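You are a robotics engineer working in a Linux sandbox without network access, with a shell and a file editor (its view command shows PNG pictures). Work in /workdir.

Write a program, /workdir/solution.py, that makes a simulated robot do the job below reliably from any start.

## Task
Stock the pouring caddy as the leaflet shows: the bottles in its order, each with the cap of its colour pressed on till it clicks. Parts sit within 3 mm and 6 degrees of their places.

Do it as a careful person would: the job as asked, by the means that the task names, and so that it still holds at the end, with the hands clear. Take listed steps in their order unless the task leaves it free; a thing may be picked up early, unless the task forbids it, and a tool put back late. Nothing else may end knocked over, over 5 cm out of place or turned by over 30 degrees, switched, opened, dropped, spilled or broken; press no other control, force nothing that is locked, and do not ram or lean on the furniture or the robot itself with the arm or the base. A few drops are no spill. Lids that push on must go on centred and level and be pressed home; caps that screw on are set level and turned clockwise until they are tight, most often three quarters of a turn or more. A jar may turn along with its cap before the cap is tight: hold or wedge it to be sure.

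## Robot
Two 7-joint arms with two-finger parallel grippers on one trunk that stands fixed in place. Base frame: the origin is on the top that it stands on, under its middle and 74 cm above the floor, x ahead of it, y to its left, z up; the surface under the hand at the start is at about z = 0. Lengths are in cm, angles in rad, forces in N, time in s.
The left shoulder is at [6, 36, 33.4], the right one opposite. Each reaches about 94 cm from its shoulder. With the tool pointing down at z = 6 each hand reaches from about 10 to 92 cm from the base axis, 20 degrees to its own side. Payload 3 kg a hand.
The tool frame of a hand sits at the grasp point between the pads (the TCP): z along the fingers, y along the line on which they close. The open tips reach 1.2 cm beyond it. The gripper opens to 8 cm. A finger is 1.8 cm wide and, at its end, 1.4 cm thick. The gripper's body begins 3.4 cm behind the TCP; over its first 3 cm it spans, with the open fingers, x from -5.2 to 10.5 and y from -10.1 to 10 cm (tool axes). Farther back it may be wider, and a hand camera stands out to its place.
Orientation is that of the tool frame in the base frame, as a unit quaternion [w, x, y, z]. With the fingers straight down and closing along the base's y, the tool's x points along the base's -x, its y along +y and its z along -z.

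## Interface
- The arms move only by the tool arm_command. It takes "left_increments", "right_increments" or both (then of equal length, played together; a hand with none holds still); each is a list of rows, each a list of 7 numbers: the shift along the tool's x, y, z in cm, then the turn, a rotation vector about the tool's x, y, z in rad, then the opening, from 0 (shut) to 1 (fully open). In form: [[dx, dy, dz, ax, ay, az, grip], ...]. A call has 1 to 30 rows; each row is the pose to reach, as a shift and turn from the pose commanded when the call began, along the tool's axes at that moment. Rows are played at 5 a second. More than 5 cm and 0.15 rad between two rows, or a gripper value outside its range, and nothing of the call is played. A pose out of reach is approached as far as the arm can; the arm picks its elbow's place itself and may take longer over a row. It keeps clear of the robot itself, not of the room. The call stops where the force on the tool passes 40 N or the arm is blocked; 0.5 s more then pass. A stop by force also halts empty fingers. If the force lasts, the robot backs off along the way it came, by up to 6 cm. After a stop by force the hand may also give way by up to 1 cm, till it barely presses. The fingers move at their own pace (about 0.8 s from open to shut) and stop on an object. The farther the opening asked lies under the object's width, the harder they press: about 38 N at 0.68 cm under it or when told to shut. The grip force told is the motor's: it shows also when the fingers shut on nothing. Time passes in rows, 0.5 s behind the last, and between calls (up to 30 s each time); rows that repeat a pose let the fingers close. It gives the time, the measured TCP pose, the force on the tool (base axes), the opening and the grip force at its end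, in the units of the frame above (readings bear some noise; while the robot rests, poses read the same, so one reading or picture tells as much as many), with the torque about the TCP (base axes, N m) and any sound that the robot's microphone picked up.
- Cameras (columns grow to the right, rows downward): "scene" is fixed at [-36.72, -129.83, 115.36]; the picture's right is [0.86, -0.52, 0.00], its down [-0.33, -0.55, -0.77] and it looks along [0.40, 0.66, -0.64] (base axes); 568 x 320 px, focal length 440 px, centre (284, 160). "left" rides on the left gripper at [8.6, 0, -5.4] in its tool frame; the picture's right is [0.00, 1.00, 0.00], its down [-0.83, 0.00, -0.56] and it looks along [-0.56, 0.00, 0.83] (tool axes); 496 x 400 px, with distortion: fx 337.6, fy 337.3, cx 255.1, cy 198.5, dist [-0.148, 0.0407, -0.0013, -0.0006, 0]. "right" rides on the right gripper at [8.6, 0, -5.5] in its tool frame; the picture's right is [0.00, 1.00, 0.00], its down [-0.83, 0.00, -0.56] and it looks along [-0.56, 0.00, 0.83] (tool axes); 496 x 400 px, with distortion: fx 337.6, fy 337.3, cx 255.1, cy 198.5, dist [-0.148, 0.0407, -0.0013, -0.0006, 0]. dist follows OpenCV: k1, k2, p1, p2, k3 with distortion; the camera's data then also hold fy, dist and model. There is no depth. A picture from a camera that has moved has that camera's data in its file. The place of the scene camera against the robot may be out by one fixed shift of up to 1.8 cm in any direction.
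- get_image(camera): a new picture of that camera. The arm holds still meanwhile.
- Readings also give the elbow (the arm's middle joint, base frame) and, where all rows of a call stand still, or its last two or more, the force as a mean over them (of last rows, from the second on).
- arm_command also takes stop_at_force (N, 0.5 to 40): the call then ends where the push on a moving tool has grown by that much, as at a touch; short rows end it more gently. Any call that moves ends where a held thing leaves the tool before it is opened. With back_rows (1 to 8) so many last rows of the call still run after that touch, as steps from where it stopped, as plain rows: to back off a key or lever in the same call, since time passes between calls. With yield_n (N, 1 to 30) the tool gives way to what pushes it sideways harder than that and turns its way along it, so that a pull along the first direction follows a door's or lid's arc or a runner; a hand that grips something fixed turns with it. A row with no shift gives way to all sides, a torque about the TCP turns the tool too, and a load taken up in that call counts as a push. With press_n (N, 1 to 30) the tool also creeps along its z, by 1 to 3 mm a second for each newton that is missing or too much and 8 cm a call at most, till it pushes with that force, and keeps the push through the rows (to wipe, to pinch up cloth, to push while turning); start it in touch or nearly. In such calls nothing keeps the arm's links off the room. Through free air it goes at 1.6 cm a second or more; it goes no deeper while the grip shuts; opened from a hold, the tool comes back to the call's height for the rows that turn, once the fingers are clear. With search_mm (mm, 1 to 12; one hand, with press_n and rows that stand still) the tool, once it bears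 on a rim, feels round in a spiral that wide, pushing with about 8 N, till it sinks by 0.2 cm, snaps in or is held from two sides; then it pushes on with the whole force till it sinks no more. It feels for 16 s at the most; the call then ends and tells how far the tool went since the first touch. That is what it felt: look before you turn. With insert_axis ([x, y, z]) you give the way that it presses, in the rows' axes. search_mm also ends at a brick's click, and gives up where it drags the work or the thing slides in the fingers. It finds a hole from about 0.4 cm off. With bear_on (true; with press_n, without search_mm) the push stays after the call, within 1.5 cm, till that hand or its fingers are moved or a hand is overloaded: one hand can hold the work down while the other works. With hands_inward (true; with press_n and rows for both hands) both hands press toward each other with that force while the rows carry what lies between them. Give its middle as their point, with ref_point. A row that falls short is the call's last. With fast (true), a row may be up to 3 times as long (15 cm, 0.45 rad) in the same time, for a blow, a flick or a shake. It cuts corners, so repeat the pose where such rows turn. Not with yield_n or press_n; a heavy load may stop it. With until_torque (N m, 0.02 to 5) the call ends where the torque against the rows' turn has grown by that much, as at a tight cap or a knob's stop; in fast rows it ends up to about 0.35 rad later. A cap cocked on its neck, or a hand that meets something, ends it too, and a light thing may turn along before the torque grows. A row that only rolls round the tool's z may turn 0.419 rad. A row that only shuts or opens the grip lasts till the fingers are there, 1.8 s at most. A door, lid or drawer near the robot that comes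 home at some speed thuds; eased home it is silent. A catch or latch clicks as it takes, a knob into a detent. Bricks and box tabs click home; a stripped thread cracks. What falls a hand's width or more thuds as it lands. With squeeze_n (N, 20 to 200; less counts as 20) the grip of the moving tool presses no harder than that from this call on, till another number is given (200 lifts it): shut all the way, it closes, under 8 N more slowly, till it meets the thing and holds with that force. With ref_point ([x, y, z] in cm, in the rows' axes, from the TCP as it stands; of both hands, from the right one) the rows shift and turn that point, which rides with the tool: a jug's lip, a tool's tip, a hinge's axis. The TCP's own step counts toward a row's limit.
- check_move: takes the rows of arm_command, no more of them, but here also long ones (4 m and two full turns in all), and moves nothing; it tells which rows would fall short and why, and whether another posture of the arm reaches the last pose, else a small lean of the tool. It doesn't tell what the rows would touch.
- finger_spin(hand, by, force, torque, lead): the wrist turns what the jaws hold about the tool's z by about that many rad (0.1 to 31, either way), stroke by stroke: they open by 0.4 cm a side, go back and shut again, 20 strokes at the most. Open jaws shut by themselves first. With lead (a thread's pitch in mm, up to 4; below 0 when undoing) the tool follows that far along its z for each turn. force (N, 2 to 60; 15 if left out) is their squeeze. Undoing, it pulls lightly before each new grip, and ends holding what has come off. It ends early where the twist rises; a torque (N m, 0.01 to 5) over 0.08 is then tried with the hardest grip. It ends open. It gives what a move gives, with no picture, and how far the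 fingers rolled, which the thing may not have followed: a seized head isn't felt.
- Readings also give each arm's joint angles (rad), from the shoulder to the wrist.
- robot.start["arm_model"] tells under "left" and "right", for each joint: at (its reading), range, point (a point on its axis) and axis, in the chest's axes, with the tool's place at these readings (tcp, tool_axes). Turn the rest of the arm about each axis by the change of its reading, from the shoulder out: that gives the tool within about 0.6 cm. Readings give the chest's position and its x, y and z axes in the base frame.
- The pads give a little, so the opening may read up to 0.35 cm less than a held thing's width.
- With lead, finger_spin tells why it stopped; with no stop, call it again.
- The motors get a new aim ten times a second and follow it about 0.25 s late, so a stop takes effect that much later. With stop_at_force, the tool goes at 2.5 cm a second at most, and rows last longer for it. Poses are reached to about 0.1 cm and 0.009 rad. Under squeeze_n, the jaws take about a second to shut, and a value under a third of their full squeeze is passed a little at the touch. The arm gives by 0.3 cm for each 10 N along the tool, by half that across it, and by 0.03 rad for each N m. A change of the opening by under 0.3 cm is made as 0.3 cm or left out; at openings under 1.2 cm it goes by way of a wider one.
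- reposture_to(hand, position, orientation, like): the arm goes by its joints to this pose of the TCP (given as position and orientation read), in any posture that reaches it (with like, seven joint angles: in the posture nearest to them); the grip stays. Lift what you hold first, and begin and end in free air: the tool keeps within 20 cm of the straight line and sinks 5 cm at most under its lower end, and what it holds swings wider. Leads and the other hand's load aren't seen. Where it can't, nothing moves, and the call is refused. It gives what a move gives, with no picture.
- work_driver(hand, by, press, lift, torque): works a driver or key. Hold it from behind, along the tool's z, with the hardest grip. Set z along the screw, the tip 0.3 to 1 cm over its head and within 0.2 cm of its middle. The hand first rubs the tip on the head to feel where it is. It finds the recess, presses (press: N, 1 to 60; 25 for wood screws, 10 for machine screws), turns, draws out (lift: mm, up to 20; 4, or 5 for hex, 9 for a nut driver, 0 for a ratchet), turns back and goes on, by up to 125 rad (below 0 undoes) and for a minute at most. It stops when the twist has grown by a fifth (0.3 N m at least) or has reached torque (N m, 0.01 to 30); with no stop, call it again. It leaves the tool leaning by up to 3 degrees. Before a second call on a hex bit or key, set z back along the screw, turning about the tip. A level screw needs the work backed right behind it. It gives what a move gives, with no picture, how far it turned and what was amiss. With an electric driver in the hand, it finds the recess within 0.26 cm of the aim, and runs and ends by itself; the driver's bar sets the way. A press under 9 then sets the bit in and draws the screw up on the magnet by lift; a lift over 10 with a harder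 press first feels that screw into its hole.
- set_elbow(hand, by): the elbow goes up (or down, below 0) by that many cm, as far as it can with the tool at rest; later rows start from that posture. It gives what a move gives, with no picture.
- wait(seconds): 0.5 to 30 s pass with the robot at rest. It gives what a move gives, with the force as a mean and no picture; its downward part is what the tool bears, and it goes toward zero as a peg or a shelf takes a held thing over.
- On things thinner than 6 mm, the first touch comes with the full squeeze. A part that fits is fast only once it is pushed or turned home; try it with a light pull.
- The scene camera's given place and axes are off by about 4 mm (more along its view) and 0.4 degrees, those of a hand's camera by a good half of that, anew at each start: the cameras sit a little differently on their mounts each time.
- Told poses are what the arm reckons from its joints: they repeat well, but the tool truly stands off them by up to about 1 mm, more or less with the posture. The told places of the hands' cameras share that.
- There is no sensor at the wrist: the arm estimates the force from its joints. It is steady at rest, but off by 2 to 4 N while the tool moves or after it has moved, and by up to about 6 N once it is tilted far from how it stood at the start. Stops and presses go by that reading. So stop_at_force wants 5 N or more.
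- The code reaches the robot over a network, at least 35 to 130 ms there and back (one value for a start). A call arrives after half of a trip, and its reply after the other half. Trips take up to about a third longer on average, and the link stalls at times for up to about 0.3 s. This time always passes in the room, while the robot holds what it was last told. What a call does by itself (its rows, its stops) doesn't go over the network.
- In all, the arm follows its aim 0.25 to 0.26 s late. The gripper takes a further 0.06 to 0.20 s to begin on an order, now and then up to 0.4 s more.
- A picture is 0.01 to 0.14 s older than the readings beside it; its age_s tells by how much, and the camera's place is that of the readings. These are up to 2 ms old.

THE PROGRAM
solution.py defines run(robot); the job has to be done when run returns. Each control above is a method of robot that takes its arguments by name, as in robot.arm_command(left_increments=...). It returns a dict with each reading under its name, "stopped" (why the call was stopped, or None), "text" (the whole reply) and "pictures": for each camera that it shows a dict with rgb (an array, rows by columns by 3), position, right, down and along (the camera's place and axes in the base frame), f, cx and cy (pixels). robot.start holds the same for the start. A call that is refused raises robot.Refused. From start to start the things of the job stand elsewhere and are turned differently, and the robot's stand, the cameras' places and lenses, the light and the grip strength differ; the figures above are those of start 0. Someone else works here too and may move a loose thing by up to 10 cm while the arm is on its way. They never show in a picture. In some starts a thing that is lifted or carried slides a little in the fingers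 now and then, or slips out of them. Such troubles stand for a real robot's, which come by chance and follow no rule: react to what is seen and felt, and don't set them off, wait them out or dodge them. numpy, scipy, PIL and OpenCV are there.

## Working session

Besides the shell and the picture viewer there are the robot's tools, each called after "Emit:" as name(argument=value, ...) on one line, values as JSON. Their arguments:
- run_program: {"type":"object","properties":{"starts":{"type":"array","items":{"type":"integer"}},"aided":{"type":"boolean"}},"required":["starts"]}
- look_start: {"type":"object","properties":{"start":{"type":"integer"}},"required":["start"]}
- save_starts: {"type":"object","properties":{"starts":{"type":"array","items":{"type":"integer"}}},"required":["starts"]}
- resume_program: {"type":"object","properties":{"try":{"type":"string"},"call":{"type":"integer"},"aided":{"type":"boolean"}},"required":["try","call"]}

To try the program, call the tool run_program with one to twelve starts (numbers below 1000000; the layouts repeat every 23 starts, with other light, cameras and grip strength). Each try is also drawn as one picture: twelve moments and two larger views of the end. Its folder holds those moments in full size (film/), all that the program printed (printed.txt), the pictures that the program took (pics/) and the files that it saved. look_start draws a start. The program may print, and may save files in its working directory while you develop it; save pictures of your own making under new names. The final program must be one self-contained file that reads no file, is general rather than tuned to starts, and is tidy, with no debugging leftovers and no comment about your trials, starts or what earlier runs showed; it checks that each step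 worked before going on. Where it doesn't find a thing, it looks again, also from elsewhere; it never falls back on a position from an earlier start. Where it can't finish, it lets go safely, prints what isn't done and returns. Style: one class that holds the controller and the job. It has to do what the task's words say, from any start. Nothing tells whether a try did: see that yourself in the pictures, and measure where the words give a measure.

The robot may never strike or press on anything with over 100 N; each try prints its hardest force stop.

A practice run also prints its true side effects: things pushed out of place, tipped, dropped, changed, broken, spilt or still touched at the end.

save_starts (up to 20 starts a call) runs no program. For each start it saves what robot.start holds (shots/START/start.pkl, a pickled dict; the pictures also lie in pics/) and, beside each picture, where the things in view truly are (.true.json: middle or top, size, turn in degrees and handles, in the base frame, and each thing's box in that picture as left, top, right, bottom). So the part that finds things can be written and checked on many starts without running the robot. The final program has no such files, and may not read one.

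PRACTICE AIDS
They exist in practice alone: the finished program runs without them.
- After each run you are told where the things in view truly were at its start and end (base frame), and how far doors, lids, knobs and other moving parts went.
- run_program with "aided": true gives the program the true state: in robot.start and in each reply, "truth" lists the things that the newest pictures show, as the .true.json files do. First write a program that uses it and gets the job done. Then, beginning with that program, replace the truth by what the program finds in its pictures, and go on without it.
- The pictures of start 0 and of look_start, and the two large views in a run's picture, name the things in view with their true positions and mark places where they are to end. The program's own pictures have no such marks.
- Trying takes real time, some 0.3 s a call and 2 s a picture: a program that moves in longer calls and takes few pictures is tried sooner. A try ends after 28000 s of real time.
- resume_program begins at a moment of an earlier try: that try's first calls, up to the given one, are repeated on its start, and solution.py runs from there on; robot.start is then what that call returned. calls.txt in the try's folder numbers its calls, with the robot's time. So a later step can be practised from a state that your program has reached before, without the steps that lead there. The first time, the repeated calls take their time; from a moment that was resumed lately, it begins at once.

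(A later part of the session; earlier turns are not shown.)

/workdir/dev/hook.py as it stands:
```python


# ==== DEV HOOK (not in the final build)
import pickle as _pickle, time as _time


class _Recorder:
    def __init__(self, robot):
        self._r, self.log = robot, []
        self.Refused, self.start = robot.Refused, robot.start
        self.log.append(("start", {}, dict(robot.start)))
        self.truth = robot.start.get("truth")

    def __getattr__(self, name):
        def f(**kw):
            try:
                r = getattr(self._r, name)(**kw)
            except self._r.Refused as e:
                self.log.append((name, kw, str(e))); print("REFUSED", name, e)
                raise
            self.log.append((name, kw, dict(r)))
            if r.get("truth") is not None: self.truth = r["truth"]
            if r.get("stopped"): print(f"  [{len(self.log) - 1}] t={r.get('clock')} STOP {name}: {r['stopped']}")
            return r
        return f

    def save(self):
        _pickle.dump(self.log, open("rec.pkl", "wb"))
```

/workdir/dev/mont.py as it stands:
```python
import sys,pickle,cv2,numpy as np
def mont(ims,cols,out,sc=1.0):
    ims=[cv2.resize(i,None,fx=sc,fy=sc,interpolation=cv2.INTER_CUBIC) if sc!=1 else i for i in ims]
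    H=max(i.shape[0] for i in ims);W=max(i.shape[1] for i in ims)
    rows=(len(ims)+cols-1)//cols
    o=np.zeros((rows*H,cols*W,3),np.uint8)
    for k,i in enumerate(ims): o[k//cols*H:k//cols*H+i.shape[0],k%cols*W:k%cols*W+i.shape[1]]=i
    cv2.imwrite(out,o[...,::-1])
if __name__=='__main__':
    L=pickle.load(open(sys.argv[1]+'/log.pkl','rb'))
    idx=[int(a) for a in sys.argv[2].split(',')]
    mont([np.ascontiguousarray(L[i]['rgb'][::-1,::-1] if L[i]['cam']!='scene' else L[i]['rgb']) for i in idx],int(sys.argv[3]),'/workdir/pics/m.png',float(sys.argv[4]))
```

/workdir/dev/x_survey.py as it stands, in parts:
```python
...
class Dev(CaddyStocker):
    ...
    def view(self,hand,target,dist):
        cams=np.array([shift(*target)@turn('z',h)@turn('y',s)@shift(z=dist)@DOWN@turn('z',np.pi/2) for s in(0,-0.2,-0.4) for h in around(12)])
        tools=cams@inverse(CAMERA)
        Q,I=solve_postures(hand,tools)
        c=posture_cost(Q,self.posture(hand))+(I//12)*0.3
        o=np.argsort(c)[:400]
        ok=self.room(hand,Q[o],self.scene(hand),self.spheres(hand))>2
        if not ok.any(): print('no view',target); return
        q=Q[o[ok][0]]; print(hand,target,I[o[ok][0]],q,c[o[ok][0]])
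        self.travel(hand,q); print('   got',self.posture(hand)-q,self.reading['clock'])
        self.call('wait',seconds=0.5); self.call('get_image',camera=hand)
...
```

Emit:
run_program(starts=[0,9], aided=true)

```text
start 0: the program ran to its end; ended at 64 s after 52 calls; force stops 0; side effects: none; picture: runs/007_start0/film.png
truly, at the start (base frame, cm): pouring caddy middle [30.7, -13.7, 2.1], turned -90.0 degrees; red paint bottle middle [39.9, 11.0, 4.9], turned 43.0 degrees; orange paint bottle middle [15.9, 25.6, 4.9], turned 33.0 degrees; yellow paint bottle middle [11.2, -7.7, 4.9], turned 166.0 degrees; blue paint bottle middle [50.0, 13.9, 4.9], turned -147.0 degrees; purple paint bottle middle [46.5, 5.3, 4.9], turned -58.0 degrees; split cup middle [36.5, -40.5, 2.5], turned -97.0 degrees; cup divider middle [46.3, -6.3, 3.8], turned -92.0 degrees; paint stirrer middle [46.0, -16.1, 6.3], turned -2.0 degrees; cup divider middle [46.2, -11.3, 3.8], turned -92.0 degrees; paint stirrer middle [45.9, -21.1, 6.3], turned -2.0 degrees; measuring cup middle [22.9, -36.1, 2.4], turned 179.0 degrees; flower strainer middle [36.5, -51.3, 2.7], turned 116.0 degrees; small black canvas middle [49.7, -40.7, 0.9], turned 44.0 degrees; red spout cap middle [17.6, -36.5, 0.9], turned -107.0 degrees; orange spout cap middle [45.7, -26.6, 0.9], turned -130.0 degrees
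truly, at the end (base frame, cm): pouring caddy middle [30.7, -13.7, 2.1], turned -90.0 degrees; red paint bottle middle [39.9, 11.0, 4.9], turned 43.0 degrees; orange paint bottle middle [15.9, 25.6, 4.9], turned 33.0 degrees; yellow paint bottle middle [11.2, -7.7, 4.9], turned 166.0 degrees; green paint bottle middle [23.1, 21.8, 4.9], turned -37.0 degrees; blue paint bottle middle [50.0, 13.9, 4.9], turned -147.0 degrees; purple paint bottle middle [46.5, 5.3, 4.9], turned -58.0 degrees; split cup middle [36.5, -40.5, 2.5], turned -97.0 degrees; cup divider middle [46.3, -6.3, 3.8], turned -92.0 degrees; paint stirrer middle [46.0, -16.1, 6.3], turned -2.0 degrees; cup divider middle [46.2, -11.3, 3.8], turned -92.0 degrees; paint stirrer middle [45.9, -21.1, 6.3], turned -2.0 degrees; measuring cup middle [22.9, -36.1, 2.4], turned 179.0 degrees; flower strainer middle [36.5, -51.3, 2.7], turned 116.0 degrees; small black canvas middle [49.7, -40.7, 0.9], turned 44.0 degrees; red spout cap middle [17.6, -36.5, 0.9], turned -107.0 degrees
left (44, 0, 0) 0 [0.35 0.33 0.27 1.57 0.26 1.75 0.61] 0.42417978051187516
   got [ 0. -0. -0.  0. -0.  0. -0.] 10.1
left (44, 27, 0) 2 [-0.27 -0.26  0.17  2.29  0.51  1.51  0.79] 0.5256115078062799
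   got [ 0.02 -0.   -0.02  0.   -0.   -0.    0.  ] 14.8
left (44, 54, 0) 4 [-0.54 -0.34 -0.22  2.4   0.54  1.26  1.14] 0.3892247394755053
   got [-0. -0.  0. -0. -0. -0.  0.] 18.3
left (44, 81, 0) 5 [-0.72  0.12 -0.4   1.92  0.68  1.25  1.23] 0.4954652598124635
   got [ 0.03  0.   -0.03 -0.    0.    0.01 -0.  ] 21.2
left (16, 81, 0) 5 [-1.   -0.06 -0.62  2.08  0.46  1.47  0.88] 0.4552188237517041
   got [ 0.07 -0.01 -0.07  0.   -0.   -0.01  0.01] 24.6
left (20, 54, 0) 3 [-0.99 -0.57 -0.17  2.53  0.17  1.71  0.44] 0.4580388068324883
   got [ 0.02  0.   -0.02  0.   -0.   -0.    0.01] 27.5
left (20, 27, 0) 1 [-0.41 -0.94  0.34  2.72  0.43  1.93  0.26] 0.6756315009792592
   got [ 0.02  0.   -0.01  0.   -0.   -0.01  0.01] 30.6
left (18, 0, 0) 0 [ 0.09 -0.38  0.75  2.29  0.64  1.64  0.61] 0.6071831110141284
   got [ 0.01  0.01 -0.01  0.   -0.   -0.    0.  ] 33.7
right (16, -54, 0) 11 [-0.77 -0.61 -0.04  2.56 -0.18  1.77 -0.26] 0.5008119916539348
   got [ 0.01 -0.01 -0.01  0.   -0.   -0.    0.01] 41.8
right (44, -54, 0) 2 [-0.03 -0.26 -0.08  2.31 -0.57  1.39 -0.96] 0.5006503883542092
   got [-0.01 -0.    0.01  0.    0.   -0.   -0.  ] 45.8
right (44, -27, 0) 2 [ 0.52 -0.1  -0.06  2.1  -0.32  1.65 -0.52] 0.3845815321914695
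   got [-0.02 -0.01  0.02  0.01 -0.   -0.    0.  ] 49.0
right (20, -27, 0) 1 [ 0.51 -0.7   0.03  2.61  0.02  1.82  0.  ] 0.45732514680930847
   got [-0.03  0.    0.03  0.    0.01 -0.   -0.01] 52.9
right (18, 0, 0) 1 [ 0.71 -0.11  0.32  2.11  0.31  1.68  0.44] 0.4673141814211135
   got [-0.01  0.    0.01 -0.   -0.01  0.    0.  ] 56.0

start 9: the program ran to its end; ended at 73 s after 54 calls; force stops 0; side effects: none; picture: runs/007_start9/film.png
truly, at the start (base frame, cm): pouring caddy middle [25.9, 49.8, 2.1], turned -88.0 degrees; red paint bottle middle [8.9, 76.0, 4.9], turned 154.0 degrees; orange paint bottle middle [7.2, 47.6, 4.9], turned -158.0 degrees; yellow paint bottle middle [27.5, 92.7, 4.9], turned 137.0 degrees; green paint bottle middle [29.8, 85.0, 4.9], turned -99.0 degrees; blue paint bottle middle [41.2, 78.5, 4.9], turned 81.0 degrees; purple paint bottle middle [16.6, 73.2, 4.9], turned 76.0 degrees; cup divider middle [40.4, 55.5, 3.8], turned -93.0 degrees; paint stirrer middle [39.9, 45.7, 6.3], turned -3.0 degrees; cup divider middle [40.2, 50.5, 3.8], turned -93.0 degrees; paint stirrer middle [39.7, 40.7, 6.3], turned -3.0 degrees; flower strainer middle [37.5, 8.8, 2.7], turned 120.0 degrees; small black canvas middle [34.8, 17.2, 0.9], turned 7.0 degrees; green spout cap middle [40.0, 34.3, 0.9], turned 60.0 degrees
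truly, at the end (base frame, cm): pouring caddy middle [25.9, 49.8, 2.1], turned -88.0 degrees; red paint bottle middle [8.9, 76.0, 4.9], turned 154.0 degrees; orange paint bottle middle [7.2, 47.6, 4.9], turned -158.0 degrees; yellow paint bottle middle [27.5, 92.7, 4.9], turned 137.0 degrees; green paint bottle middle [29.8, 85.0, 4.9], turned -99.0 degrees; blue paint bottle middle [41.2, 78.5, 4.9], turned 81.0 degrees; purple paint bottle middle [16.6, 73.2, 4.9], turned 76.0 degrees; split cup middle [22.2, 6.1, 2.5], turned -103.0 degrees; cup divider middle [40.4, 55.5, 3.8], turned -93.0 degrees; paint stirrer middle [39.9, 45.7, 6.3], turned -3.0 degrees; cup divider middle [40.2, 50.5, 3.8], turned -93.0 degrees; paint stirrer middle [39.7, 40.7, 6.3], turned -3.0 degrees; measuring cup middle [6.5, 19.9, 2.4], turned -113.0 degrees; flower strainer middle [37.5, 8.8, 2.7], turned 120.0 degrees; small black canvas middle [34.8, 17.2, 0.9], turned 7.0 degrees; red spout cap middle [16.7, 18.2, 0.9], turned 66.0 degrees
left (44, 0, 0) 7 [-0.35 -0.49  1.24  2.25 -0.15  0.96 -1.66] 1.027000562011084
   got [ 0.04  0.05 -0.03  0.   -0.06  0.    0.05] 16.1
left (44, 27, 0) 9 [-0.55 -0.56  0.98  2.35 -0.11  1.33 -1.22] 0.5460052080069149
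   got [-0.04 -0.03  0.02  0.    0.04 -0.01 -0.03] 18.9
left (44, 54, 0) 10 [-0.86 -0.35  0.68  2.33 -0.37  1.29 -1.14] 0.4706891635735349
   got [ 0.04  0.01 -0.04  0.   -0.02  0.    0.01] 22.4
left (44, 81, 0) 9 [-0.83 -0.14  0.07  2.3  -0.7   0.67 -1.84] 0.5378912646001552
   got [-0.03 -0.    0.03  0.    0.01 -0.   -0.01] 25.7
left (16, 81, 0) 10 [-1.14 -0.53 -0.03  2.65 -0.72  0.77 -1.75] 0.48180425790303516
   got [ 0.02  0.   -0.02 -0.   -0.01  0.01  0.01] 29.3
left (20, 54, 0) 11 [-0.46 -0.84  0.1   2.74 -0.4   1.61 -0.87] 0.7578433063095099
   got [ 0.02 -0.   -0.02 -0.   -0.01  0.    0.01] 32.6
left (20, 27, 0) 11 [ 0.04 -0.77  0.43  2.61  0.15  1.85 -0.26] 0.564416949192525
   got [ 0.03  0.01 -0.02  0.   -0.01 -0.01  0.02] 35.6
left (18, 0, 0) 11 [ 0.71 -0.11  0.32  2.11  0.31  1.68  0.44] 0.5172736602747976
   got [-0.03  0.    0.03 -0.   -0.    0.    0.  ] 38.8
right (16, -54, 0) 11 [-0.77 -0.61 -0.04  2.56 -0.18  1.77 -0.26] 0.49881199165393475
   got [ 0.01 -0.   -0.01  0.   -0.    0.    0.01] 49.5
right (44, -54, 0) 2 [-0.03 -0.26 -0.08  2.31 -0.57  1.39 -0.96] 0.5016503883542092
   got [-0.01  0.    0.01 -0.01  0.    0.   -0.  ] 53.0
right (44, -27, 0) 2 [ 0.52 -0.1  -0.06  2.1  -0.32  1.65 -0.52] 0.3845815321914695
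   got [-0.05 -0.    0.05  0.    0.   -0.   -0.01] 56.8
right (20, -27, 0) 1 [ 0.51 -0.7   0.03  2.61  0.02  1.82  0.  ] 0.46082514680930853
   got [-0.02  0.    0.02 -0.    0.01  0.   -0.01] 60.7
right (18, 0, 0) 1 [ 0.71 -0.11  0.32  2.11  0.31  1.68  0.44] 0.4648141814211135
   got [-0.03  0.    0.03 -0.   -0.    0.   -0.  ] 63.8
```

```bash
cd /workdir && sed -i "s/; print(hand,target,I\[o\[ok\]\[0\]\],q,c\[o\[ok\]\[0\]\])//; s/; print('   got',self.posture(hand)-q,self.reading\['clock'\])//" dev/x_survey.py && cat src/10_geometry.py src/20_arms.py src/50_motion.py dev/hook.py dev/x_survey.py > solution.py && cat > dev/rec.py <<'E'
import pickle,sys,numpy as np,cv2
sys.path.insert(0,'/workdir/dev')
from mont import mont
def load(run): return pickle.load(open(f'/workdir/runs/{run}/rec.pkl','rb'))
def pics(log):
    "(call index, camera, picture dict, readings before, truth)"
    rd={};out=[]
    for i,(n,kw,r) in enumerate(log):
        if isinstance(r,str): continue
        rd={**rd,**r}
        if n=='get_image': out.append((i,kw['camera'],r['pictures'][kw['camera']],rd,r.get('truth')))
    return out
if __name__=='__main__':
    P=pics(load(sys.argv[1]))
    if sys.argv[2]!='all':
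        if ':' in sys.argv[2]:
            a,b=map(int,sys.argv[2].split(':')); P=[p for p in P if a<=p[0]<=b]
        else: P=[p for k in sys.argv[2].split(',') for p in P if p[0]==int(k)]
    ims=[]
    for i,c,p,rd,t in P:
        im=np.ascontiguousarray(p['rgb'][::-1,::-1] if c!='scene' else p['rgb']).copy()
        cv2.putText(im,f'{i} {c}',(200,15),0,.5,(255,0,0),1); ims.append(im)
    mont(ims,int(sys.argv[3]),'/workdir/pics/m.png',float(sys.argv[4]))
E
python3 dev/rec.py 007_start9 all 4 1
```

```text
(no output)
```

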